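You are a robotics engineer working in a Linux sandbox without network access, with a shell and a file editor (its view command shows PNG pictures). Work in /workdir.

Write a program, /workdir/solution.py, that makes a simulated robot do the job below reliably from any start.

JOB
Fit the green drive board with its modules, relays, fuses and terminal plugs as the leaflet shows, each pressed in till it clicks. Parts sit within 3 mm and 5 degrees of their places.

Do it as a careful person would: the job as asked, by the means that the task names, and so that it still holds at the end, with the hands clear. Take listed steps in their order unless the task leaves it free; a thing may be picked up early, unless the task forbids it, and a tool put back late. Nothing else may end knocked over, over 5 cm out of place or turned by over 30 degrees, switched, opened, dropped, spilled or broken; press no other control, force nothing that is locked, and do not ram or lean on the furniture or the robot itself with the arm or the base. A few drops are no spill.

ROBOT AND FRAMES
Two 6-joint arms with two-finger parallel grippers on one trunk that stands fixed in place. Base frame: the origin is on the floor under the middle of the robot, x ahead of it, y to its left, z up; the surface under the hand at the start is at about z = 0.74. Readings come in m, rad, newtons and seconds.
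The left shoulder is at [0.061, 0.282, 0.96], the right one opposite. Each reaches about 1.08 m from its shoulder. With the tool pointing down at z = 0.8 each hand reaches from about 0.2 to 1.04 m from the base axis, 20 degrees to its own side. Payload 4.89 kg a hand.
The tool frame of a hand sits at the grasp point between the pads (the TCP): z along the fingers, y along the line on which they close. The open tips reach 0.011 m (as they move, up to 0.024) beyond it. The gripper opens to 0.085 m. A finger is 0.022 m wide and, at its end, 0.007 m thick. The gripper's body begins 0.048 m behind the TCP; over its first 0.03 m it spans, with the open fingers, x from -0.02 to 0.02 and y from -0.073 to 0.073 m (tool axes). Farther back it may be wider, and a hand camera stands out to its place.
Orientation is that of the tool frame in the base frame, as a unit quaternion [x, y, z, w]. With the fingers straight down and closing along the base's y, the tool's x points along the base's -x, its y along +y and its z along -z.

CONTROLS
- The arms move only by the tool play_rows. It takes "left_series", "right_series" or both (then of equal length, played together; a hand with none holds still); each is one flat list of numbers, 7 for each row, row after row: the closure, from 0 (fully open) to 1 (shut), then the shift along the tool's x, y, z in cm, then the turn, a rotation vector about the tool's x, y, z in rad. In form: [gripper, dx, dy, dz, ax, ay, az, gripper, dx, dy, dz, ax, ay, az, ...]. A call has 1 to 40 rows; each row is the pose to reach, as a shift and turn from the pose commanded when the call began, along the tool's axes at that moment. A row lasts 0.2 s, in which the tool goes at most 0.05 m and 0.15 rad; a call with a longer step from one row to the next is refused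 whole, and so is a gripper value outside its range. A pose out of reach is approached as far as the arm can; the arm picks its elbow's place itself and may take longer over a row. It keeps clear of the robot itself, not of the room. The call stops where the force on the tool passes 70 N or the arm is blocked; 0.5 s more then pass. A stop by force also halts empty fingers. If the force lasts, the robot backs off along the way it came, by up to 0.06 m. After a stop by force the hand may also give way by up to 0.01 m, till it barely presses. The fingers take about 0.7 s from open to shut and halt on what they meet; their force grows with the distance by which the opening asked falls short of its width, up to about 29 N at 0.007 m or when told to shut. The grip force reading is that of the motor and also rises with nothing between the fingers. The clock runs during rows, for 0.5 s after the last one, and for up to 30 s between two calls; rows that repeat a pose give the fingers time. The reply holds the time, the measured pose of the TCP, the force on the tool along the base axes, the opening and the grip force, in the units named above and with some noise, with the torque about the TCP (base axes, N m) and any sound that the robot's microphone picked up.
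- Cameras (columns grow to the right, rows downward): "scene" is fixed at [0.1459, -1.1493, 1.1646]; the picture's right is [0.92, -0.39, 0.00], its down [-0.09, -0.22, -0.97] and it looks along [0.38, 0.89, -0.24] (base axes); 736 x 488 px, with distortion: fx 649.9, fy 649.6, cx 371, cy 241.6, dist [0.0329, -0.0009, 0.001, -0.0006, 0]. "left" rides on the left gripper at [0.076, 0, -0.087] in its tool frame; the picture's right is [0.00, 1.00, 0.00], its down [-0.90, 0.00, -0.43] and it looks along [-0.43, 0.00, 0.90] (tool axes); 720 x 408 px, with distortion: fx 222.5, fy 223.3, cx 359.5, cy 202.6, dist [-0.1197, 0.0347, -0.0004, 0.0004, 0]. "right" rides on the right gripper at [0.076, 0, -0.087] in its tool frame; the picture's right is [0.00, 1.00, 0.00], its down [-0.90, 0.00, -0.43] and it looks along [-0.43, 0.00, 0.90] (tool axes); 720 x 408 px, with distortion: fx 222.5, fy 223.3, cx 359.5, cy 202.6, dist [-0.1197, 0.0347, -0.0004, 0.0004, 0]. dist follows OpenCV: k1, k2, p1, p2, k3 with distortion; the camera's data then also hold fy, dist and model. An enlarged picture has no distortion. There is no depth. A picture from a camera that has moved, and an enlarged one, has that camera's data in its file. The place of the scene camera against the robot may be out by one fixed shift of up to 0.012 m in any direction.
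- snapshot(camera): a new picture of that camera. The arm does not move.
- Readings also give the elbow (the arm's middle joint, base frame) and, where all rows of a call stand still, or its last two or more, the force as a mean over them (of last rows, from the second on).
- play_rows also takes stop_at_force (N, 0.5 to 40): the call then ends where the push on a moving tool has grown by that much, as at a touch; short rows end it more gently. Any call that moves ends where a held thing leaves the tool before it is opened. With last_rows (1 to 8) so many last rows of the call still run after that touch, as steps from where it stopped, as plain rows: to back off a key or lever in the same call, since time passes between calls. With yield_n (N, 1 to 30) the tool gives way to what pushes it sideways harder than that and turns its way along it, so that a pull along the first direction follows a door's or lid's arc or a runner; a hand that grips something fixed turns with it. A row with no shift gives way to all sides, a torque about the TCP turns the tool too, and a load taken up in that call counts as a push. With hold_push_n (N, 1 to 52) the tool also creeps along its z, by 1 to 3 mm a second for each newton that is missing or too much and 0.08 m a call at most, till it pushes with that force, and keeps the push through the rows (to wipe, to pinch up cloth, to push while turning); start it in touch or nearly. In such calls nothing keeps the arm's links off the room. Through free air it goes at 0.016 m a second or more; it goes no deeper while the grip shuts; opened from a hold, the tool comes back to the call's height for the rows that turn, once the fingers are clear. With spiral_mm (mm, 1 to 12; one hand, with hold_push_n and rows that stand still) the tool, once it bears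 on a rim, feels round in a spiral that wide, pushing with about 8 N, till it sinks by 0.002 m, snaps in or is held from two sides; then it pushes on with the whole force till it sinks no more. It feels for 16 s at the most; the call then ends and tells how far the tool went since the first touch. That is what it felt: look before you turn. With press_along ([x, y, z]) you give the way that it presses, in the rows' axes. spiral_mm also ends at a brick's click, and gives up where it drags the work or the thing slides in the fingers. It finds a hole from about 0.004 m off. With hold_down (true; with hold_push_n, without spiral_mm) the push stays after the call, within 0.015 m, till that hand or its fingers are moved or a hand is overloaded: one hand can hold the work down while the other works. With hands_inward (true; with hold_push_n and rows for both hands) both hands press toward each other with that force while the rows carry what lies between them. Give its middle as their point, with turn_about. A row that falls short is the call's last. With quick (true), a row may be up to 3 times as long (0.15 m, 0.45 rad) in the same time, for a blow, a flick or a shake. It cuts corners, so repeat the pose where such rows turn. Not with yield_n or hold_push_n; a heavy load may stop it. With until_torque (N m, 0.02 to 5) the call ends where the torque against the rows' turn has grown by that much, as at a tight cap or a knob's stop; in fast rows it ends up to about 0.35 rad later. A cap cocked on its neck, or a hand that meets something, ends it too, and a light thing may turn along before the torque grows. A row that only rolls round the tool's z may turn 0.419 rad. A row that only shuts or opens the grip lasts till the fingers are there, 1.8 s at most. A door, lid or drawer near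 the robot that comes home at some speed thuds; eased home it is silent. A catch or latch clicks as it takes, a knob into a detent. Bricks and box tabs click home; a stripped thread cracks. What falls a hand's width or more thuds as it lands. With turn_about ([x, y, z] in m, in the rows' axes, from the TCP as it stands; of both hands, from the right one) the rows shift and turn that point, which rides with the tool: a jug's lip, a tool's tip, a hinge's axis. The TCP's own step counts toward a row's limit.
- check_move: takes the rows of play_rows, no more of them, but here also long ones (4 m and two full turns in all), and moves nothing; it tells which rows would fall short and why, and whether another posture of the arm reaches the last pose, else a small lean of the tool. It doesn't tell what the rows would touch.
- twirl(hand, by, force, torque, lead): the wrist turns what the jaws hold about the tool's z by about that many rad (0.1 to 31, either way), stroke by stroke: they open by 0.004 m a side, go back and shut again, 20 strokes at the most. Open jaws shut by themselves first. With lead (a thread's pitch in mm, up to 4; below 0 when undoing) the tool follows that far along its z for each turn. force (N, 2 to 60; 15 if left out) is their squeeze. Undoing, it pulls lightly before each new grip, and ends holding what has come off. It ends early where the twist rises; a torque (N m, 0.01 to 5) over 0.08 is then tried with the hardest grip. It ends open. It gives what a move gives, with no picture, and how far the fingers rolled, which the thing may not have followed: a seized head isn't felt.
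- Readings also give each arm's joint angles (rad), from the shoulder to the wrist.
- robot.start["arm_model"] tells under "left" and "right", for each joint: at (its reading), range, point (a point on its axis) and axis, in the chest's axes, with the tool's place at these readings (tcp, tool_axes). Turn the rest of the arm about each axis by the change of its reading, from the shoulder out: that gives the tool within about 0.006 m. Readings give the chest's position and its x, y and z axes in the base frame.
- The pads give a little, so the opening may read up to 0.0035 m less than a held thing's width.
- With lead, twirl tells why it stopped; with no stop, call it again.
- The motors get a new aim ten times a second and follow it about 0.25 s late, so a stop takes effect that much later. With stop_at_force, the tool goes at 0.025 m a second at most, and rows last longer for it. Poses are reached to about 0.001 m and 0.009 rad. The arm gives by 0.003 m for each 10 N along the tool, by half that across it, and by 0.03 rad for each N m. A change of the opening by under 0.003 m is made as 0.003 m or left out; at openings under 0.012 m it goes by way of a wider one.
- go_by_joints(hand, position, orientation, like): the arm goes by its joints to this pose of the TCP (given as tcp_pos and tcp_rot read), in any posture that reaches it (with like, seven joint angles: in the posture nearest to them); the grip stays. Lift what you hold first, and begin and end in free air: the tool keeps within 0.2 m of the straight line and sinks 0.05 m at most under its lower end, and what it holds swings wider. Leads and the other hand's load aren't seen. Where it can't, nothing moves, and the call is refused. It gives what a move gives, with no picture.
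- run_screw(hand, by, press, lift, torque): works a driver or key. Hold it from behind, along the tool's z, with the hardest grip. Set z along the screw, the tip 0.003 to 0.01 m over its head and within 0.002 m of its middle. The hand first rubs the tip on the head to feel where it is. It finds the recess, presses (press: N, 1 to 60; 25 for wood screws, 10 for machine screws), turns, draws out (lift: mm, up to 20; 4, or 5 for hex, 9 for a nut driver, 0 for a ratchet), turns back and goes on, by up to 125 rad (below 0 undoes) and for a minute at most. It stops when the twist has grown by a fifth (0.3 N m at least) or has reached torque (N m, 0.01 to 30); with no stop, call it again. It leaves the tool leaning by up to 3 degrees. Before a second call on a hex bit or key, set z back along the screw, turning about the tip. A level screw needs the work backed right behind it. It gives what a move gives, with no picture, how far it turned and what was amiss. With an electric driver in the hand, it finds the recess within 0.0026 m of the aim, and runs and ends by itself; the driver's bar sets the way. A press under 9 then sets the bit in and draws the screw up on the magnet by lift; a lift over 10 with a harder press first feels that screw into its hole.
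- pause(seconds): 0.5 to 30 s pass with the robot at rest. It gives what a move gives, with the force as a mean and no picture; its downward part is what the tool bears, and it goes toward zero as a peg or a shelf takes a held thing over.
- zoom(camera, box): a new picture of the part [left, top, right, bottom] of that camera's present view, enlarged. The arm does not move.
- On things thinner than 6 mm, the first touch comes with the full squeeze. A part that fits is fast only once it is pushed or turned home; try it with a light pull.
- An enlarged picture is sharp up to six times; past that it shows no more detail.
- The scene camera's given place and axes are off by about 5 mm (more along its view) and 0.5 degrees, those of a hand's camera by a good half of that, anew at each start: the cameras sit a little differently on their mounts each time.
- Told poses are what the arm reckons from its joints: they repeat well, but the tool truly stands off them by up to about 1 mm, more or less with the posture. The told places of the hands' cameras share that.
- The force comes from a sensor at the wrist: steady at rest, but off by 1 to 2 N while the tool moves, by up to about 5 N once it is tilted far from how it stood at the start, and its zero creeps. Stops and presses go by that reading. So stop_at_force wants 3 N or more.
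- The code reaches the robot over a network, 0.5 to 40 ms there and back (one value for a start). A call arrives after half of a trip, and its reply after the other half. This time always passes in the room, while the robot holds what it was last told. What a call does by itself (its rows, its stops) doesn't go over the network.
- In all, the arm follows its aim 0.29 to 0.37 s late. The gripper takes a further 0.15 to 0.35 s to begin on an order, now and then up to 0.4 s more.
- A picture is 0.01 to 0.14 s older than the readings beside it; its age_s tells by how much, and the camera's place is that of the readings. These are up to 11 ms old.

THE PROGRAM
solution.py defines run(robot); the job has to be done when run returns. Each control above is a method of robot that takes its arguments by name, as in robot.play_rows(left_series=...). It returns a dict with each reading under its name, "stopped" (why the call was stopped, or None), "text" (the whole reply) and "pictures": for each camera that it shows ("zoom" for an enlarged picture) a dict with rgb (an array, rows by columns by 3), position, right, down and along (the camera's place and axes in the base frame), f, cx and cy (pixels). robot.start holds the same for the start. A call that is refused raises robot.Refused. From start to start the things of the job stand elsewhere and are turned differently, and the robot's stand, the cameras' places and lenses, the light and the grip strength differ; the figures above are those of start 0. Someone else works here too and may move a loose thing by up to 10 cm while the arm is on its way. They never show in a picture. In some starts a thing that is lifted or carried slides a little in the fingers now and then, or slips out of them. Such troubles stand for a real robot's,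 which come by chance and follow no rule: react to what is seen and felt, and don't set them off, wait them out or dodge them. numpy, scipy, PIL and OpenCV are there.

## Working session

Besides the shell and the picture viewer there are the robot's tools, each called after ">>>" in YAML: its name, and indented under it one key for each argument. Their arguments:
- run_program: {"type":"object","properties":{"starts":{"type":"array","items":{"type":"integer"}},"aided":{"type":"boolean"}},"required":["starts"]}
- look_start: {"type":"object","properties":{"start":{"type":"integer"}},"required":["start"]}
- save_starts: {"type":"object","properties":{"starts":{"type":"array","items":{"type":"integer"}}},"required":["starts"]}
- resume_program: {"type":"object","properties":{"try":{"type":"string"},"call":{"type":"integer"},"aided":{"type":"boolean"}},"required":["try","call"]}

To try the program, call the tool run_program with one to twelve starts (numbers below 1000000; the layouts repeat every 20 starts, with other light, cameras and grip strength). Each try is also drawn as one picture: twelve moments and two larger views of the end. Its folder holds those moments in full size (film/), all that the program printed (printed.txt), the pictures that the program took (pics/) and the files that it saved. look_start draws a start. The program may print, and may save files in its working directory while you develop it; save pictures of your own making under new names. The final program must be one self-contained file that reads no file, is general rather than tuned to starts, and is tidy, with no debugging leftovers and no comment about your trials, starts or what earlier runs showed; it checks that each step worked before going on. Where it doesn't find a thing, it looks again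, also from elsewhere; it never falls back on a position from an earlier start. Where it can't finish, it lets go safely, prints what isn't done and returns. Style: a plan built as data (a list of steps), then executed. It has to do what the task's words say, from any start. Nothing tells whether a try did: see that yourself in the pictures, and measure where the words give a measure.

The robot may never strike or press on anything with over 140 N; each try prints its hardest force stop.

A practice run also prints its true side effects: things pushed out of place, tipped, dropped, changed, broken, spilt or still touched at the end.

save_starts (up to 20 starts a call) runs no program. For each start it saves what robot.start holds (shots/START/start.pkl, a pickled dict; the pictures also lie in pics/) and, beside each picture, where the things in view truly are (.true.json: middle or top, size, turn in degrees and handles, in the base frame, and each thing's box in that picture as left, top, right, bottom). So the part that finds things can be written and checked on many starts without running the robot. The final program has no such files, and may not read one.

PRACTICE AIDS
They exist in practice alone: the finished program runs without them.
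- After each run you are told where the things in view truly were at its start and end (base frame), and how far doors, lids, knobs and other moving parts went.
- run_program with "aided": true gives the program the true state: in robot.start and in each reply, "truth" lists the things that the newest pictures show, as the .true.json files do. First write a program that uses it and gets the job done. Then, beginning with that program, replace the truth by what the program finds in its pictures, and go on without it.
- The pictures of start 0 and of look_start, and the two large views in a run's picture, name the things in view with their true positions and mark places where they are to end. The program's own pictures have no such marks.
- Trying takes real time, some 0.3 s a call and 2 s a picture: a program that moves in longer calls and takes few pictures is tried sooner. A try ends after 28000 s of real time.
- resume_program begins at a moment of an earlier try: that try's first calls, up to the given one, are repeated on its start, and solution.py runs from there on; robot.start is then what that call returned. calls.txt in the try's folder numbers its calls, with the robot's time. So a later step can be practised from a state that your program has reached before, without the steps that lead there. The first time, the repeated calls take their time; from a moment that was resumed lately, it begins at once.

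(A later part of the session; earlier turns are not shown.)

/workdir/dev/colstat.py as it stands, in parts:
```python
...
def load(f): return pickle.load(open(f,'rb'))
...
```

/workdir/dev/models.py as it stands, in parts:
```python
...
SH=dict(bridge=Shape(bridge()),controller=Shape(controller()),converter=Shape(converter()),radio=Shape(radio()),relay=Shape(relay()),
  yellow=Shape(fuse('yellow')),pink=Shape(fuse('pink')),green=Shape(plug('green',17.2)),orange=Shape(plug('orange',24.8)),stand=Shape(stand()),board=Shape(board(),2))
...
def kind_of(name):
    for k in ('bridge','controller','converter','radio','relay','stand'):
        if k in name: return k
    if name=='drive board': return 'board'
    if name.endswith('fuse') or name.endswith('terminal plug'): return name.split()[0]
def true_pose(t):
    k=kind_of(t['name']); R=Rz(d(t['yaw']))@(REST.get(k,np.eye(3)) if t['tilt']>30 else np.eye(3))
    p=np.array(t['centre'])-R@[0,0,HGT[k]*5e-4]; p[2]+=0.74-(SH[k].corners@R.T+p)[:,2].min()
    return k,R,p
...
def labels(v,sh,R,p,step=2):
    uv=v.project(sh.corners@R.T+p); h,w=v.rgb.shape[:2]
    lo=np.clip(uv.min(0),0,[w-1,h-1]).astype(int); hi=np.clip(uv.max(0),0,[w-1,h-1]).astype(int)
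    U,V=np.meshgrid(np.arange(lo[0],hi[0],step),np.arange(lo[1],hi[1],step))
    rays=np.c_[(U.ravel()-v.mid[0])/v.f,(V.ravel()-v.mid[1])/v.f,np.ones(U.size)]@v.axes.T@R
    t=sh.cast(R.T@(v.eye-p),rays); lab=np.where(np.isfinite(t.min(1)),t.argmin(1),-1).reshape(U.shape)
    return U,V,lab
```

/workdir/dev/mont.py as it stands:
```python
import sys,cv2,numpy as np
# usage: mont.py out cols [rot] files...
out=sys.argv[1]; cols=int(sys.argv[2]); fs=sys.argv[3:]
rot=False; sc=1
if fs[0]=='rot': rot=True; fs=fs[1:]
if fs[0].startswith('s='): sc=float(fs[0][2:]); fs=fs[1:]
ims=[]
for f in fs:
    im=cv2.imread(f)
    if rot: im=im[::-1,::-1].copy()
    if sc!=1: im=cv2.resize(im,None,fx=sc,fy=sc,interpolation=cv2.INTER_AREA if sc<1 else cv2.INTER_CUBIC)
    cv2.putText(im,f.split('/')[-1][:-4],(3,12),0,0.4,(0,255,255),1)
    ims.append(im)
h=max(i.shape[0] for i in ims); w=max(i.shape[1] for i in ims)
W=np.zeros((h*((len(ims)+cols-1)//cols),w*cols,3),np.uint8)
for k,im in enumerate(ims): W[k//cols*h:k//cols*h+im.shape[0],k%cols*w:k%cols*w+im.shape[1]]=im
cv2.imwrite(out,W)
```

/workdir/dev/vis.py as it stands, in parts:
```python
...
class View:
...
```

```bash
cd /workdir/dev; cat > colplot.py <<'E'
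import pickle,numpy as np,cv2
D=pickle.load(open('colours.pkl','rb')); T=np.array([0.765,1,0.985])*110
im=np.full((800,1500,3),255,'u1'); rng=np.random.default_rng(0)
for c,L in D.items():
    X=np.vstack([l[rng.integers(len(l),size=150)] for l in L])*T
    g=np.log(X+12); a=g[:,0]-g[:,1]; b=g[:,2]-(g[:,0]+g[:,1])/2; l=g.mean(1)
    print(c.ljust(7),'med',np.median(X,0).round(),'a',np.percentile(a,[3,25,50,75,97]).round(2),'b',np.percentile(b,[3,25,50,75,97]).round(2),'L',np.percentile(np.exp(l)-12,[3,25,50,75,97]).round())
    for x,A,B,l_ in zip(X,a,b,l):
        col=tuple(map(int,np.clip(x[::-1],0,255)))
        cv2.circle(im,(int(300+A*250),int(380-B*250)),1,col,-1)
        cv2.circle(im,(int(1050+A*250),int(780-(l_-2.7)*260)),1,col,-1)
    cv2.putText(im,c,(int(300+np.median(a)*250),int(380-np.median(b)*250)),0,0.5,(0,0,0),1)
cv2.imwrite('/tmp/a.png',im)
E
python3 colplot.py
```

```text
red     med [126.  28.  28.] a [0.78 1.07 1.24 1.4  1.57] b [-0.72 -0.65 -0.63 -0.59 -0.48] L [25. 40. 49. 56. 69.]
black   med [36. 34. 32.] a [-0.16  0.    0.04  0.06  0.26] b [-0.24 -0.11 -0.07 -0.01  0.36] L [ 3. 25. 34. 40. 93.]
blue    med [ 56.  73. 110.] a [-0.6  -0.24 -0.01  0.05  0.39] b [-0.24 -0.08  0.38  0.59  0.92] L [ 27.  56.  79. 125. 158.]
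table   med [72. 93. 92.] a [-0.27 -0.24 -0.23 -0.21 -0.16] b [0.02 0.09 0.1  0.12 0.14] L [ 49.  73.  85.  93. 104.]
metal   med [147. 137. 119.] a [-0.26  0.04  0.06  0.08  0.11] b [-0.28 -0.19 -0.15 -0.12  0.48] L [ 63. 118. 134. 144. 173.]
white   med [167. 162. 147.] a [-0.02  0.02  0.03  0.04  0.06] b [-0.17 -0.13 -0.11 -0.1  -0.05] L [ 85. 124. 158. 188. 212.]
dark    med [61. 59. 54.] a [0.01 0.02 0.03 0.05 0.07] b [-0.16 -0.1  -0.08 -0.07 -0.04] L [39. 53. 58. 65. 79.]
purple  med [61. 38. 79.] a [0.09 0.33 0.4  0.45 0.52] b [0.14 0.38 0.44 0.49 0.56] L [33. 44. 57. 69. 95.]
brass   med [117.  84.  28.] a [-0.07  0.23  0.28  0.31  0.35] b [-1.25 -1.12 -1.04 -0.89 -0.46] L [ 29.  55.  66.  74. 123.]
grey    med [102. 101.  95.] a [-0.07 -0.01  0.01  0.02  0.04] b [-0.1  -0.07 -0.05 -0.03  0.01] L [ 55.  83.  99. 117. 144.]
yellow  med [194. 155.  29.] a [0.15 0.2  0.21 0.22 0.25] b [-1.77 -1.59 -1.5  -1.42 -1.04] L [ 69.  90. 100. 109. 126.]
pink    med [188. 110. 126.] a [0.4  0.47 0.49 0.5  0.53] b [-0.17 -0.13 -0.12 -0.11 -0.09] L [ 81. 126. 138. 148. 165.]
green   med [ 58. 130.  64.] a [-0.76 -0.73 -0.71 -0.67 -0.55] b [-0.31 -0.28 -0.26 -0.2  -0.12] L [ 45.  66.  79.  89. 110.]
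orange  med [189.  94.  31.] a [0.44 0.58 0.62 0.65 0.67] b [-1.41 -1.31 -1.26 -1.04 -0.65] L [ 54.  74.  83.  93. 112.]
```

View /tmp/a.png

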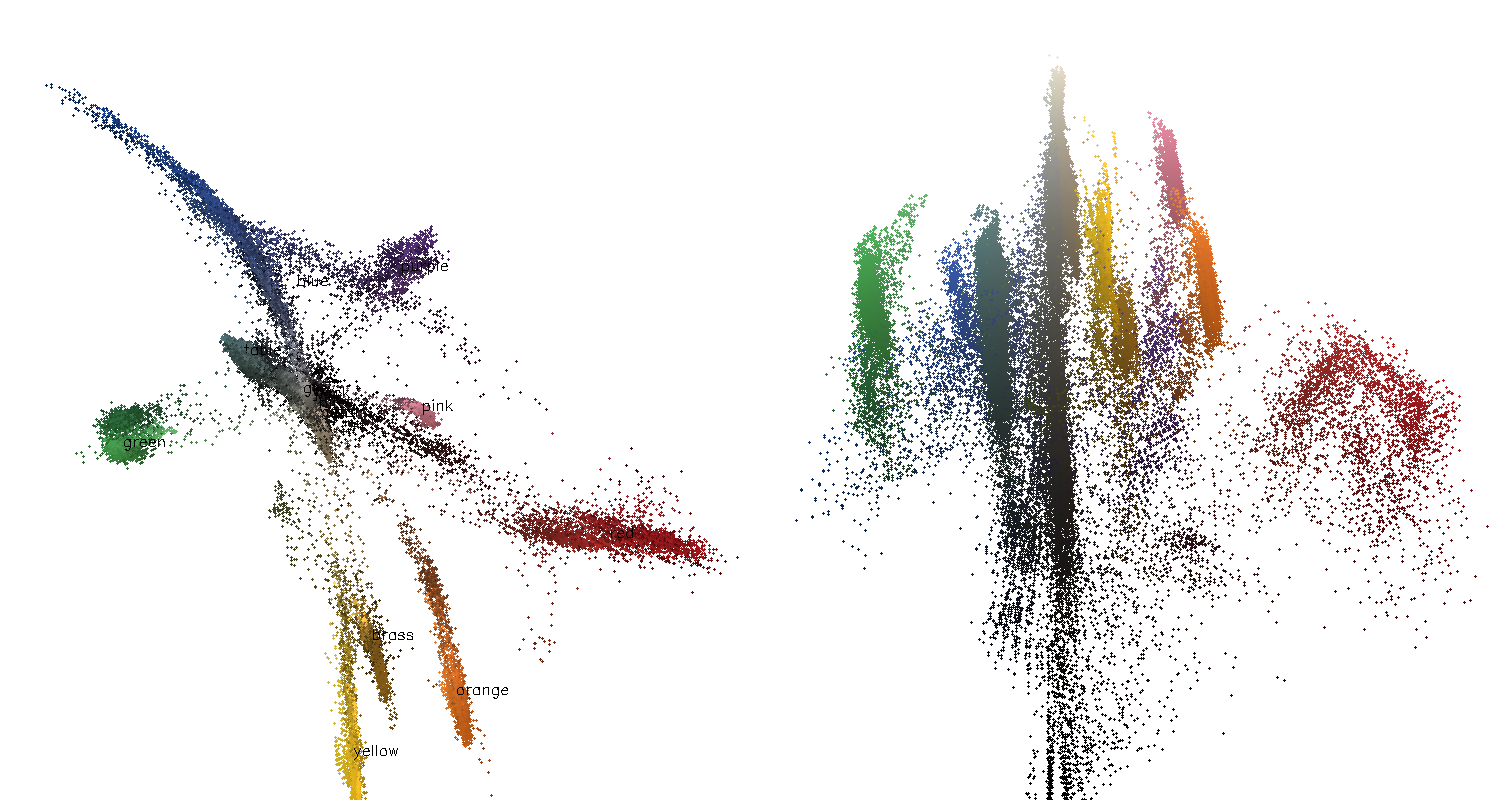

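```bash
cd /workdir/dev; cat > colstat2.py <<'E'
from models import *
import pickle,glob,collections
def load(f): return pickle.load(open(f,'rb'))
DL=load('deltas.pkl'); T=np.array([0.765,1,0.985])
data=collections.defaultdict(list); rows=[]
for dn in sorted(glob.glob('/workdir/runs/006_*')):
    for side in ('left','right'):
        ref=np.median(load(f'{dn}/survey_{side}_1.pkl')['rgb'][:,250:470].reshape(-1,3).astype(float),0); gain=T/(ref/ref[1])
        for f in sorted(glob.glob(f'{dn}/board_{side}_*.pkl'))+sorted(glob.glob(f'{dn}/survey_{side}_[01].pkl')):
            q=load(f); v=View(q,DL[dn,side]); img=cv2.GaussianBlur(q['rgb'],(0,0),0.7)*gain
            for t in q['truth']:
                if t['name']=='leaflet' and side=='left' and 'y_0' in f: print(dn[-7:],t)
                if kind_of(t['name']) not in (('board',) if 'board' in f else ('stand',)): continue
                k,R,p=true_pose(t); sh=SH[k]
                U,V,lab=labels(v,sh,R,p,2)
                if lab.size<100: continue
                er=cv2.erode((lab+1).astype('u1'),np.ones((3,3)))==cv2.dilate((lab+1).astype('u1'),np.ones((3,3)))
                for j,c in enumerate(sh.colours):
                    m=(lab==j)&er
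                    if m.any(): data[c+('' if j else '0')].append(img[V[m],U[m]]/110/T)
pickle.dump(dict(data),open('colours.pkl','wb'))
E
python3 colstat2.py; python3 colplot.py; python3 - <<'E'
import cv2,numpy as np
for s in (1,2,5,16,18):
    im=cv2.imread(f'/workdir/runs/006_start{s}/survey_left_0.png')[:,:,::-1]
    print(s,np.median(im[380:400].reshape(-1,3),0))
im=cv2.imread(f'/workdir/runs/006_start1/survey_left_0.png')[:,:,::-1]
print(im[320,200],im[320,370],im[100,487],im[100,482:492].tolist(),im[200,350])
im=cv2.imread(f'/workdir/runs/006_start1/survey_right_0.png')[:,:,::-1]
print(im[320,600],im[300,460],im[100,195],im[80,80],im[200,350])
E
cd ..; python3 dev/mont.py /tmp/b.png 4 s=0.5 runs/006_start{16,13,9,5,4,18}/survey_{left,right}_0.png
```

```text
grey0   med [122. 122. 117.] a [-0.27 -0.01  0.    0.01  0.03] b [-0.1  -0.05 -0.03 -0.02  0.  ] L [ 46.  96. 120. 137. 165.]
pcb     med [46. 95. 58.] a [-0.89 -0.69 -0.58 -0.3  -0.01] b [-0.19 -0.13 -0.1  -0.08 -0.01] L [ 41.  55.  63.  88. 192.]
green   med [ 58. 123.  63.] a [-0.86 -0.72 -0.67 -0.6  -0.43] b [-0.37 -0.3  -0.27 -0.25 -0.2 ] L [ 31.  55.  77.  95. 126.]
red     med [176.  51.  49.] a [0.6  1.02 1.11 1.16 1.27] b [-0.65 -0.61 -0.59 -0.54 -0.35] L [ 51.  67.  78.  89. 128.]
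black   med [36. 32. 29.] a [-0.05  0.01  0.03  0.07  0.51] b [-0.61 -0.1  -0.07 -0.04  0.23] L [ 5. 21. 32. 46. 83.]
orange  med [155.  85.  28.] a [0.09 0.5  0.58 0.63 0.82] b [-1.7  -1.41 -1.16 -0.84 -0.37] L [ 27.  55.  75.  95. 143.]
yellow  med [175. 142.  21.] a [0.03 0.18 0.2  0.21 0.23] b [-2.4  -1.9  -1.63 -1.27 -0.28] L [ 52.  72.  86. 103. 173.]
pink    med [196. 125. 142.] a [-0.01  0.19  0.39  0.48  0.53] b [-0.13 -0.1  -0.09 -0.06  0.  ] L [ 81. 130. 152. 189. 242.]
grey    med [146. 145. 139.] a [-0.03 -0.    0.01  0.02  0.03] b [-0.08 -0.05 -0.04 -0.03 -0.01] L [ 74. 118. 143. 171. 243.]
blue    med [ 58.  97. 165.] a [-0.59 -0.49 -0.43 -0.25 -0.03] b [0.11 0.51 0.72 0.77 0.86] L [ 54.  82.  99. 119. 204.]
white   med [208. 202. 185.] a [-0.01  0.02  0.02  0.03  0.04] b [-0.12 -0.11 -0.09 -0.08 -0.04] L [136. 178. 198. 215. 247.]
purple  med [127.  84. 158.] a [0.07 0.18 0.35 0.43 0.47] b [0.09 0.22 0.38 0.44 0.49] L [ 66. 100. 119. 148. 210.]
beige0  med [186. 175. 148.] a [-0.12  0.05  0.06  0.07  0.08] b [-0.24 -0.21 -0.19 -0.17 -0.02] L [103. 153. 169. 183. 213.]
beige   med [130. 120.  95.] a [0.05 0.06 0.07 0.08 0.12] b [-0.38 -0.27 -0.24 -0.21 -0.16] L [ 55.  95. 114. 140. 180.]
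1 [121. 109.  85.]
2 [177. 177. 157.]
5 [113. 112.  97.]
16 [120. 125. 108.]
18 [113. 113.  99.]
[182 163 138] [163 145 122] [187 150  55] [[184, 151, 67], [185, 148, 56], [188, 150, 55], [189, 150, 56], [188, 150, 55], [187, 150, 55], [188, 151, 57], [186, 151, 66], [171, 147, 81], [132, 124, 86]] [ 94 114 110]
[174 159 138] [201 184 160] [225 175 112] [131 126 119] [108 133 127]
```

View /tmp/b.png

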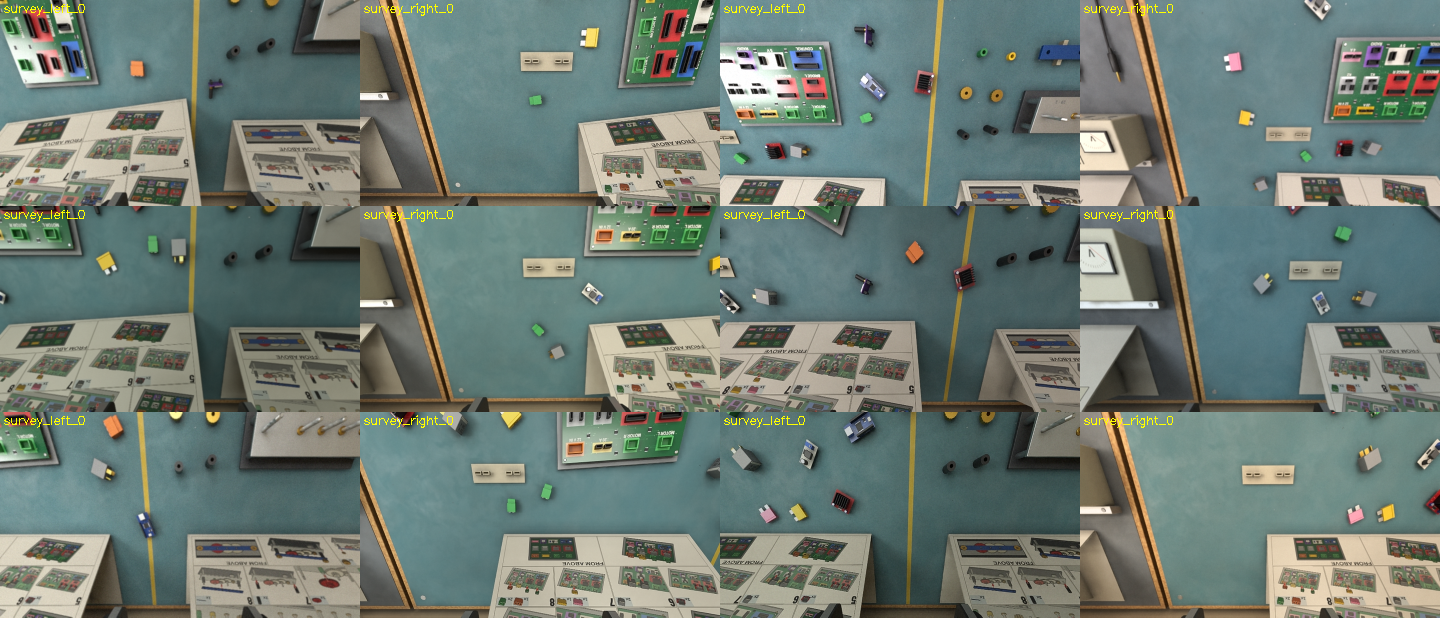

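```bash
cd /workdir/dev; python3 - <<'E'
from models import *
import pickle
DL=pickle.load(open('deltas.pkl','rb'))
q=pickle.load(open('/workdir/runs/006_start1/survey_left_0.pkl','rb')); v=View(q,DL['/workdir/runs/006_start1','left'])
def ray(u): return v.axes@np.r_[(np.array(u)-v.mid)/v.f,1]
def on(u,k,val): r=ray(u); return v.eye+r*(val-v.eye[k])/r[k]
a=on((38,287),2,0.74); b=on((387,287),2,0.74); print(a,b)
c=on((0,346),1,a[1]); print(c,(c[2]-0.74)/(c[0]-a[0]))
import json,glob
for s in range(20):
    S=pickle.load(open(f'/workdir/shots/{s}/start.pkl','rb'))
    for f in glob.glob(f'/workdir/shots/{s}/pics/*.true.json'):
        T=json.load(open(f)); T=T if isinstance(T,list) else T.get('things',T)
        L=[t for t in T if t['name']=='leaflet']
        if L: print(s,L[0]['centre'],L[0]['size'],L[0]['yaw']); break
E
```

```text
[ 0.87642226 -0.16991804  0.74      ] [0.88034762 0.25553946 0.74      ]
[ 0.92131893 -0.16991804  0.81016534] 1.5628184117319601
```

```bash
cd /workdir; ls; ls dev; wc -l dev/*.py; cat dev/kin.py; cat dev/base.py
```

```text
dev
pics
runs
shots
solution.py
start0
__pycache__
base.py
board.pkl
bundle.py
cal_board.py
colours.pkl
colplot.py
colstat.py
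colstat2.py
deltas.pkl
ex.py
fing.py
fit_board.py
fit_parts.py
kin.py
models.py
mont.py
perview.py
pv2.py
rect.py
rough.py
sift_cal.py
vis.py
   50 dev/base.py
   46 dev/bundle.py
   32 dev/cal_board.py
   13 dev/colplot.py
   27 dev/colstat.py
   21 dev/colstat2.py
   62 dev/ex.py
   19 dev/fing.py
   29 dev/fit_board.py
   63 dev/fit_parts.py
   28 dev/kin.py
   89 dev/models.py
   17 dev/mont.py
   14 dev/perview.py
    7 dev/pv2.py
   20 dev/rect.py
   11 dev/rough.py
   30 dev/sift_cal.py
   90 dev/vis.py
  668 total
import numpy as np
from scipy.spatial.transform import Rotation as Rot
def unit(v):
    v=np.asarray(v,float); return v/np.linalg.norm(v)
def turn(v): return Rot.from_rotvec(v).as_matrix()
def Rx(a): return turn([a,0,0])
def Ry(a): return turn([0,a,0])
def Rz(a): return turn([0,0,a])
DOWN=np.diag([-1.0,1.0,-1.0])
UPPER,FORE,SIDE,WRIST,TOOL=0.425,0.392,0.1335,0.100,0.242
LIM=np.array([[-2.9,2.9],[-1.6,1.9],[0.25,2.75],[-1.1,4.7],[0.2,2.9],[-2.98,2.98]])
def ik(sign,p,R):
    M=np.diag([1.0,sign,1.0]); p=M@p-[0.06,0.42,0.96]; R=M@R@M
    z=R[:,2]; w=p-TOOL*z; r=np.hypot(w[0],w[1])
    if r<=SIDE: return None
    az=np.arctan2(w[1],w[0])+np.arcsin(SIDE/r)
    A=Rz(-az); w=A@w; R=A@R; z=R[:,2]
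    pitch=np.arctan2(-z[0],-z[2])
    a=np.array([np.cos(pitch),0,-np.sin(pitch)])
    v=w-WRIST*a; c=(v[0]**2+v[2]**2-UPPER**2-FORE**2)/(2*UPPER*FORE)
    if abs(c)>1: return None
    q3=np.arccos(c); q2=np.arctan2(v[0],v[2])-np.arctan2(FORE*np.sin(q3),UPPER+FORE*c)
    roll=np.arcsin(z[1]); B=(Ry(pitch)@Rx(roll)).T@R@DOWN
    return np.array([-az,q2,q3,q2+q3-pitch,np.pi/2+roll,np.arctan2(B[1,0],B[0,0])])
def fkR(sign,q):
    M=np.diag([1.0,sign,1.0])
    return M@Rz(-q[0])@Ry(q[1]+q[2]-q[3])@Rx(q[4]-np.pi/2)@Rz(q[5])@DOWN@M
def ok(q): return q is not None and bool(np.all((q>LIM[:,0])&(q<LIM[:,1])))
import numpy as np, cv2, pickle, os, sys, time
from kin import *
def TR(yaw,tilt=0): return Rz(yaw)@DOWN@Ry(tilt)
def angle(A,B): return np.linalg.norm(Rot.from_matrix(A.T@B).as_rotvec())
class Arm:
    def __init__(s,robot,side,st):
        s.r=robot; s.side=side; s.sign=1 if side=='left' else -1; s.st=st; s.g=0.0; s.p,s.R=s.meas()
    def meas(s):
        l=s.st['last']; return np.array(l[s.side+'_tcp_pos'],float),Rot.from_quat(l[s.side+'_tcp_rot']).as_matrix()
    def can(s,p,R): return ok(ik(s.sign,np.array(p),R))
    def move(s,p=None,R=None,g=None,step=0.04,turn=0.13,hold=0,**kw):
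        p=s.p if p is None else np.array(p,float); R=s.R if R is None else R
        g=s.g if g is None else g
        q0=ik(s.sign,s.p,s.R); q1=ik(s.sign,p,R); assert ok(q1),q1
        rot=sum(angle(fkR(s.sign,q0+(q1-q0)*i/8),fkR(s.sign,q0+(q1-q0)*(i+1)/8)) for i in range(8))
        n=max(1,int(np.ceil(max(np.linalg.norm(p-s.p)/step,rot/turn))))
        path=[(s.p+(p-s.p)*i/n,fkR(s.sign,q0+(q1-q0)*i/n)) for i in list(range(1,n+1))+[n]*hold]
        s.g=g
        while path:
            part,path=path[:22],path[22:]
            rows=[]
            for q,R in part: rows+=[g]+list(s.R.T@(q-s.p)*100)+list(Rot.from_matrix(s.R.T@R).as_rotvec())
            o=s.r.play_rows(**{s.side+'_series':[float(x) for x in rows]},**kw)
            s.st['last']=o; s.p,s.R=part[-1]
            mp,mR=s.meas()
            ex=[l for l in o['text'].split('\n') if not l.startswith(('left_','right_','time','chest')) and 'joints allow' not in l and 'as much as was asked' not in l]
            if ex: print('NOTE t',o['time'],len(part),'rows',mp,o[s.side+'_gripper_width'],ex)
            if o['stopped']: s.p,s.R=mp,mR; return o
            if np.linalg.norm(mp-s.p)>0.003 or angle(mR,s.R)>0.02:
                print('off',(mp-s.p).round(4),angle(mR,s.R),[l for l in o['text'].split('\n') if not l.startswith(('left_','right_','time','chest'))]); s.p,s.R=mp,mR
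        return o
    def campose(s):
        p,R=s.meas(); return p+R@CAM_P,R@CAM_R
    def zoom(s,X,size,name=None):
        c,C=s.campose(); v=C.T@(np.array(X)-c); f=s.r.start['pictures'][s.side]
        uv=cv2.projectPoints(v[None],np.zeros(3),np.zeros(3),np.array([[f['f'],0,f['cx']],[0,f['fy'],f['cy']],[0,0,1]]),f['dist'])[0].ravel()
        h=max(34,f['f']*size/v[2]/2); w=h*720/408
        box=[int(max(0,uv[0]-w)),int(max(0,uv[1]-h)),int(min(720,uv[0]+w)),int(min(408,uv[1]+h))]
        return s.keep(s.r.zoom(camera=s.side,box=box),'zoom',name)
    def snap(s,name=None): return s.keep(s.r.snapshot(camera=s.side),s.side,name)
    def keep(s,o,key,name):
        pic=o['pictures'][key]; pic['truth']=o.get('truth')
        pic['side']=s.side; pic['width']=s.st['last'][s.side+'_gripper_width']; pic['tcp']=s.meas()
        pic['other']={k:v for k,v in s.st['last'].items() if k not in('pictures','text','arm_model')}
        if name: savepic(name,pic)
        return pic
CAM_P=np.array([0.076,0,-0.087]); CAM_R=np.c_[[0,1,0],unit([-0.9024,0,-0.431]),unit([-0.431,0,0.9024])]
def savepic(name,pic):
    cv2.imwrite(name+'.png',pic['rgb'][:,:,::-1])
    pickle.dump(pic,open(name+'.pkl','wb'))
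```

```bash
cd /workdir; cat dev/vis.py; cat dev/models.py
```

```text
import numpy as np, cv2
from kin import *
MM=1e-3
def ring(x,y,z,sx,sy,sides=4):
    if sides==4: c=np.array([[-1,-1],[1,-1],[1,1],[-1,1]],float)
    else:
        a=np.arange(sides)*2*np.pi/sides; c=np.c_[np.cos(a),np.sin(a)]
    return np.c_[x+c[:,0]*sx/2,y+c[:,1]*sy/2,np.full(sides,z)]*MM
def box(colour,x,y,sx,sy,z0,z1,r=0.0):
    return [(colour,ring(x,y,z0+r,sx-2*r,sy-2*r),ring(x,y,z1-r,sx-2*r,sy-2*r),r*MM)]
def rod(colour,x,y,d,z0,z1):
    return [(colour,ring(x,y,z0,d,d,12),ring(x,y,z1,d,d,12),0.0)]
def pin(colour,x,y,sx,sy,z1,lead=1.2,inset=None):
    inset=min(0.8,0.3*min(sx,sy)) if inset is None else inset
    return box(colour,x,y,sx,sy,lead,z1)+[(colour,ring(x,y,0,sx-2*inset,sy-2*inset),ring(x,y,lead,sx,sy),0.0)]
class Shape:
    def __init__(s,solids,pitch=1.0,counts=None):
        s.colours=[q[0] for q in solids]
        planes,first,edges=[],[],[]
        for k,(_,lo,hi,r) in enumerate(solids):
            n=len(lo); nxt=np.roll(np.arange(n),-1)
            side=np.cross(lo[nxt]-lo,hi-lo); side/=np.linalg.norm(side,axis=1)[:,None]
            up=unit(np.cross(hi[1]-hi[0],hi[2]-hi[1]))
            first.append(len(planes))
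            planes+=[np.r_[m,m@p+r] for m,p in zip([*side,-up,up],[*lo,lo[0],hi[0]])]
            for i in range(n):
                edges+=[(lo[i],lo[nxt[i]],side[i],-up,r,k),(hi[i],hi[nxt[i]],side[i],up,r,k),(lo[i],hi[i],side[i-1],side[i],r,k)]
        s.planes=np.array(planes); s.first=np.array(first)
        a,b,n1,n2,r,k=(np.array(v) for v in zip(*edges))
        L=np.linalg.norm(b-a,axis=1)
        s.counts=np.round(L/(pitch*MM)).astype(int) if counts is None else counts
        e=np.repeat(np.arange(len(a)),s.counts); t=np.concatenate([(np.arange(c)+0.75)/(c+0.5) for c in s.counts])
        s.point=a[e]+(b-a)[e]*t[:,None]; s.along=((b-a)/L[:,None])[e]; s.n1,s.n2,s.radius,s.solid=n1[e],n2[e],r[e],k[e]
        s.corners=np.vstack([np.vstack([q[1],q[2]]) for q in solids])
    def cast(s,eye,rays,slack=0.0):
        """Distance along each ray to each solid (inf where it misses)."""
        den=rays.astype('f4')@s.planes[:,:3].T.astype('f4'); den[den==0]=1e-9
        t=(s.planes[:,3]-slack-s.planes[:,:3]@eye).astype('f4')/den
        near=np.maximum.reduceat(np.where(den<0,t,-np.inf),s.first,axis=1)
        far=np.minimum.reduceat(np.where(den>0,t,np.inf),s.first,axis=1)
        return np.where((near<far)&(near>0),near,np.inf)
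    def outline(s,eye,sel=None):
        v=eye-s.point; f1=(v*s.n1).sum(1)>0; f2=(v*s.n2).sum(1)>0
        mid=s.n1+s.n2; mid/=np.linalg.norm(mid,axis=1)[:,None]
        out=np.cross(s.along,v); out/=np.linalg.norm(out,axis=1)[:,None]; out*=np.sign((out*mid).sum(1))[:,None]
        rim=f1!=f2
        P=s.point+s.radius[:,None]*np.where(rim[:,None],out,mid)
        if sel is not None: return P[sel]
        i=np.flatnonzero(rim|(f1&f2&((s.n1*s.n2).sum(1)<0.5)))
        d=s.cast(eye,P[i]+out[i]*rim[i,None]*0.15*MM+(~rim[i,None])*mid[i]*0.15*MM-eye); d[np.arange(len(i)),s.solid[i]]=np.inf
        i=i[d.min(1)>0.9995]
        return i,P[i],rim[i],out[i]
class View:
    def __init__(s,pic,delta=np.zeros(6)):
        s.rgb=pic['rgb']; s.f=pic['f']; s.mid=np.array([pic['cx'],pic['cy']])
        s.told=np.array(pic['position']),Rot.from_matrix(np.c_[pic['right'],pic['down'],pic['along']]).as_matrix()
        s.mount(delta)
        s.soft=cv2.GaussianBlur(np.sqrt(s.rgb.astype('f4')+8),(0,0),0.8)
    def mount(s,delta):
        c,C=s.told; s.eye=c+C@delta[:3]; s.axes=C@turn(delta[3:])
    def project(s,P):
        v=(P-s.eye)@s.axes
        return s.f*v[...,:2]/v[...,2:]+s.mid
def find_edges(view,shape,R,p,reach,hidden=None):
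    """returns idx, normals, found uv, strength"""
    i,P,rim,out=shape.outline(R.T@(view.eye-p))
    W=P@R.T+p; uv=view.project(W); t=view.project(W+shape.along[i]@R.T*1e-4)-uv
    tl=np.linalg.norm(t,axis=1); t/=tl[:,None]; n=np.c_[-t[:,1],t[:,0]]
    h,w=view.rgb.shape[:2]; m=reach+3
    keep=(uv[:,0]>m)&(uv[:,0]<w-m)&(uv[:,1]>m)&(uv[:,1]<h-m)&(tl>0.3*np.median(tl))
    if hidden is not None: keep&=~hidden(view,W)
    i,uv,t,n,rim=i[keep],uv[keep],t[keep],n[keep],rim[keep]
    k=int(np.ceil(reach))+2; s=np.arange(-k,k+1)
    line=0
    for a in (-1.5,0,1.5):
        q=(uv[:,None]+n[:,None]*s[None,:,None]+a*t[:,None]).astype('f4')
        line=line+cv2.remap(view.soft,q[...,0],q[...,1],cv2.INTER_LINEAR,borderMode=cv2.BORDER_REPLICATE)/3
    g=np.linalg.norm(line[:,2:]-line[:,:-2],axis=2)
    peak=(g[:,1:-1]>=g[:,2:])&(g[:,1:-1]>g[:,:-2]); s=s[2:-2]
    j=np.argmax(peak*np.minimum(g[:,1:-1],2.0+0.2*g[:,1:-1])*np.exp(-0.5*(s/(0.6*reach))**2),axis=1); r=np.arange(len(j))
    a,b,c=g[r,j],g[r,j+1],g[r,j+2]
    off=s[j]+np.clip(0.5*(a-c)/np.minimum(a-2*b+c,-1e-6),-0.5,0.5)
    wt=np.clip((b-0.25)/1.2,0,1)*peak[r,j]*np.where(rim|(shape.radius[i]==0),1,0.25)
    return i,n,uv+n*off[:,None],wt,off
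def draw(view,shape,R,p,im=None,col=(0,255,255)):
    im=view.rgb[:,:,::-1].copy() if im is None else im
    i,P,rim,_=shape.outline(R.T@(view.eye-p))
    for u in view.project(P@R.T+p):
        if abs(u).max()<5000: cv2.circle(im,tuple(np.round(u*16).astype(int)),12,col,-1,cv2.LINE_AA,4)
    return im
from vis import *
def bridge():
    S=box('red',0,0,40,34,7,8.6)+box('black',0,2,26,22,8.6,27)+box('black',0,-13,9,4,8.6,10.1)
    for s in (-1,1): S+=rod('blue',s*14,-13,6,8.6,15.3)
    return S+pin('black',0,12,30,4.4,7)+pin('black',0,-12,16,4.4,7)
def controller():
    S=box('blue',0,0,52,26,7,8.6)+box('metal',-20,0,12,11,8.6,19,0.4)+box('black',0,0,11,11,8.6,10)+box('white',21.5,0,5,6,8.6,11.6,0.4)+box('black',13,4,5,4,8.6,10)
    for s in (-1,1): S+=box('black',6.5,s*11,35,2.6,8.6,17)
    return S+pin('black',0,9,40,4.4,7)+pin('black',0,-9,24,4.4,7)
def converter():
    S=box('white',0,0,42,22,7,8.6)+rod('black',-15,0,9,8.6,21)+box('dark',0,-2,12,12,8.6,16.5,1.2)+box('blue',14.5,0,7,12,8.6,19,0.3)+box('black',0,8,8,3,8.6,10.1)
    return S+pin('black',-16,0,4.4,16,7)+pin('black',16,0,4.4,10,7)
def radio():
    S=box('purple',0,0,24,28,7,8.6)+box('metal',0,-4.5,18,15,8.6,12,0.4)+rod('brass',0,9,6.5,8.6,15.5)+rod('black',0,9,8,15.5,35.6)
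    return S+pin('black',0,9.5,16,4.4,7)+pin('black',0,-9.5,10,4.4,7)
def relay():
    S=box('grey',0,0,26,26,9,34,1.3)+box('white',0,-9.5,22,4,33.9,34.15)+pin('brass',0,-8,6.4,1.2,9)
    for s in (-1,1): S+=pin('brass',s*8.5,4,1.2,6.4,9)
    return S
def fuse(c):
    S=box(c,0,0,28,7.8,9,27.7,0.6)+box(c,0,0,29.2,8.8,27.2,30.6,0.6)
    for s in (-1,1): S+=pin('metal',s*8,0,8,1.2,9)
    return S
def plug(c,w): return box(c,0,0,w,15,8,25,0.8)+pin(c,0,0,w-2.4,10,8)
def stand():
    S=box('beige',0,0,104,32,0,3.6)
    for a in (-1,1):
        for s in (-1,1): S+=box('beige',a*30+s*8,0,12.9,6,3.6,14)
    return S
Z=18.5
def board():
    S=box('grey',0,0,228,156,0,6.5)+box('pcb',0,0,212,140,Z-1.6,Z)
    def patch(c,x,y,sx,sy): return box(c,x,y,sx,sy,Z-0.2,Z+0.02)
    for x in (-75,-17):
        S+=patch('green',x,50,25,21)+box('green',x,50,19,14.2,Z,Z+9)
        S+=patch('red',x,2,45,39)+box('black',x,14,34,8.3,Z,Z+7.2)+box('black',x,-10,20,8.3,Z,Z+7.2)
    S+=patch('orange',83,50,33,21)+box('orange',83,50,26.5,14.2,Z,Z+9)
    for c,x,y in (('yellow',34,50),('pink',85,-46)):
        S+=patch(c,x,y,35,15)
        for s in (-1,1): S+=box('black',x+s*8,y,12,5.2,Z,Z+9.2)
    for x in (37,83):
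        S+=patch('grey',x,2,31,31)+box('black',x,-6,10.4,5.2,Z,Z+9.3)
        for s in (-1,1): S+=box('black',x+s*8.5,6,5.2,10.4,Z,Z+9.3)
    S+=patch('blue',-70,-46,57,31)+box('black',-70,-37,44,8.3,Z,Z+7.2)+box('black',-70,-55,28,8.3,Z,Z+7.2)
    S+=patch('white',-5,-46,47,27)+box('black',-21,-46,8.3,20,Z,Z+7.2)+box('black',11,-46,8.3,14,Z,Z+7.2)
    return S+patch('purple',44,-46,29,33)+box('black',44,-36.5,20,8.3,Z,Z+7.2)+box('black',44,-55.5,14,8.3,Z,Z+7.2)
SH=dict(bridge=Shape(bridge()),controller=Shape(controller()),converter=Shape(converter()),radio=Shape(radio()),relay=Shape(relay()),
  yellow=Shape(fuse('yellow')),pink=Shape(fuse('pink')),green=Shape(plug('green',17.2)),orange=Shape(plug('orange',24.8)),stand=Shape(stand()),board=Shape(board(),2))
d=np.radians
REST=dict(relay=Ry(-np.pi/2),yellow=Rx(d(88)),pink=Rx(d(88)),green=Rx(d(90)),orange=Rx(d(90)),radio=Ry(d(107))@Rz(np.pi))
HGT=dict(bridge=27,controller=19,converter=21,radio=37,relay=34,yellow=30.6,pink=30.6,green=25,orange=25,stand=14,board=28)
def kind_of(name):
    for k in ('bridge','controller','converter','radio','relay','stand'):
        if k in name: return k
    if name=='drive board': return 'board'
    if name.endswith('fuse') or name.endswith('terminal plug'): return name.split()[0]
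def true_pose(t):
    k=kind_of(t['name']); R=Rz(d(t['yaw']))@(REST.get(k,np.eye(3)) if t['tilt']>30 else np.eye(3))
    p=np.array(t['centre'])-R@[0,0,HGT[k]*5e-4]; p[2]+=0.74-(SH[k].corners@R.T+p)[:,2].min()
    return k,R,p
def refine(v,sh,R,p,sig,reaches=(10,8,6,4,3,2.5,2)):
    tot=np.zeros(6); pr=1/np.array(sig)**2
    for reach in reaches:
        i,n,uv,wt,off=find_edges(v,sh,R,p,reach)
        W=sh.outline(R.T@(v.eye-p),i)@R.T+p
        f=lambda W:((v.project(W)-uv)*n).sum(1)
        r=f(W); J=np.stack([(f((W-p)@turn(e[3:]).T+p+e[:3])-r)/1e-6 for e in np.eye(6)*1e-6],1)
        w=wt/(1+(r/(0.25*reach))**2)**2
        dd=-np.linalg.solve(J.T@(J*w[:,None])+np.diag(pr),J.T@(w*r)+pr*tot); tot+=dd
        R=turn(dd[3:])@R; p=p+dd[:3]
    return R,p,float(w.mean())
FLAT=[1e-2,1e-2,1e-6,1e-6,1e-6,0.1]
def best_shift(v,sh,R,p,k=24,step=1):
    i,P,rim,out=sh.outline(R.T@(v.eye-p)); W=P@R.T+p; uv=v.project(W); t=v.project(W+sh.along[i]@R.T*1e-4)-uv
    a=np.round(np.arctan2(t[:,0],-t[:,1])/np.pi*8).astype(int)%8
    if not hasattr(v,'E'):
        gx=cv2.Sobel(v.soft,-1,1,0)/4; gy=cv2.Sobel(v.soft,-1,0,1)/4
        v.E=np.stack([cv2.GaussianBlur(np.minimum(np.linalg.norm(gx*np.cos(b)+gy*np.sin(b),axis=-1),1.5).astype('f4'),(0,0),1.5) for b in np.arange(8)*np.pi/8])
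    h,w=v.E.shape[1:]; dd=np.arange(-k,k+1,step); m=(uv[:,0]>k)&(uv[:,0]<w-k-1)&(uv[:,1]>k)&(uv[:,1]<h-k-1)
    idx=(a*h+np.round(uv[:,1]).astype(int))*w+np.round(uv[:,0]).astype(int); off=(dd[:,None]*w+dd[None]).ravel()
    s=v.E.ravel()[idx[m][:,None]+off].mean(0); j=s.argmax(); z=((p-v.eye)@v.axes)[2]
    return p+v.axes@[dd[j%len(dd)],dd[j//len(dd)],0]*z/v.f,s[j]
def labels(v,sh,R,p,step=2):
    uv=v.project(sh.corners@R.T+p); h,w=v.rgb.shape[:2]
    lo=np.clip(uv.min(0),0,[w-1,h-1]).astype(int); hi=np.clip(uv.max(0),0,[w-1,h-1]).astype(int)
    U,V=np.meshgrid(np.arange(lo[0],hi[0],step),np.arange(lo[1],hi[1],step))
    rays=np.c_[(U.ravel()-v.mid[0])/v.f,(V.ravel()-v.mid[1])/v.f,np.ones(U.size)]@v.axes.T@R
    t=sh.cast(R.T@(v.eye-p),rays); lab=np.where(np.isfinite(t.min(1)),t.argmin(1),-1).reshape(U.shape)
    return U,V,lab
```

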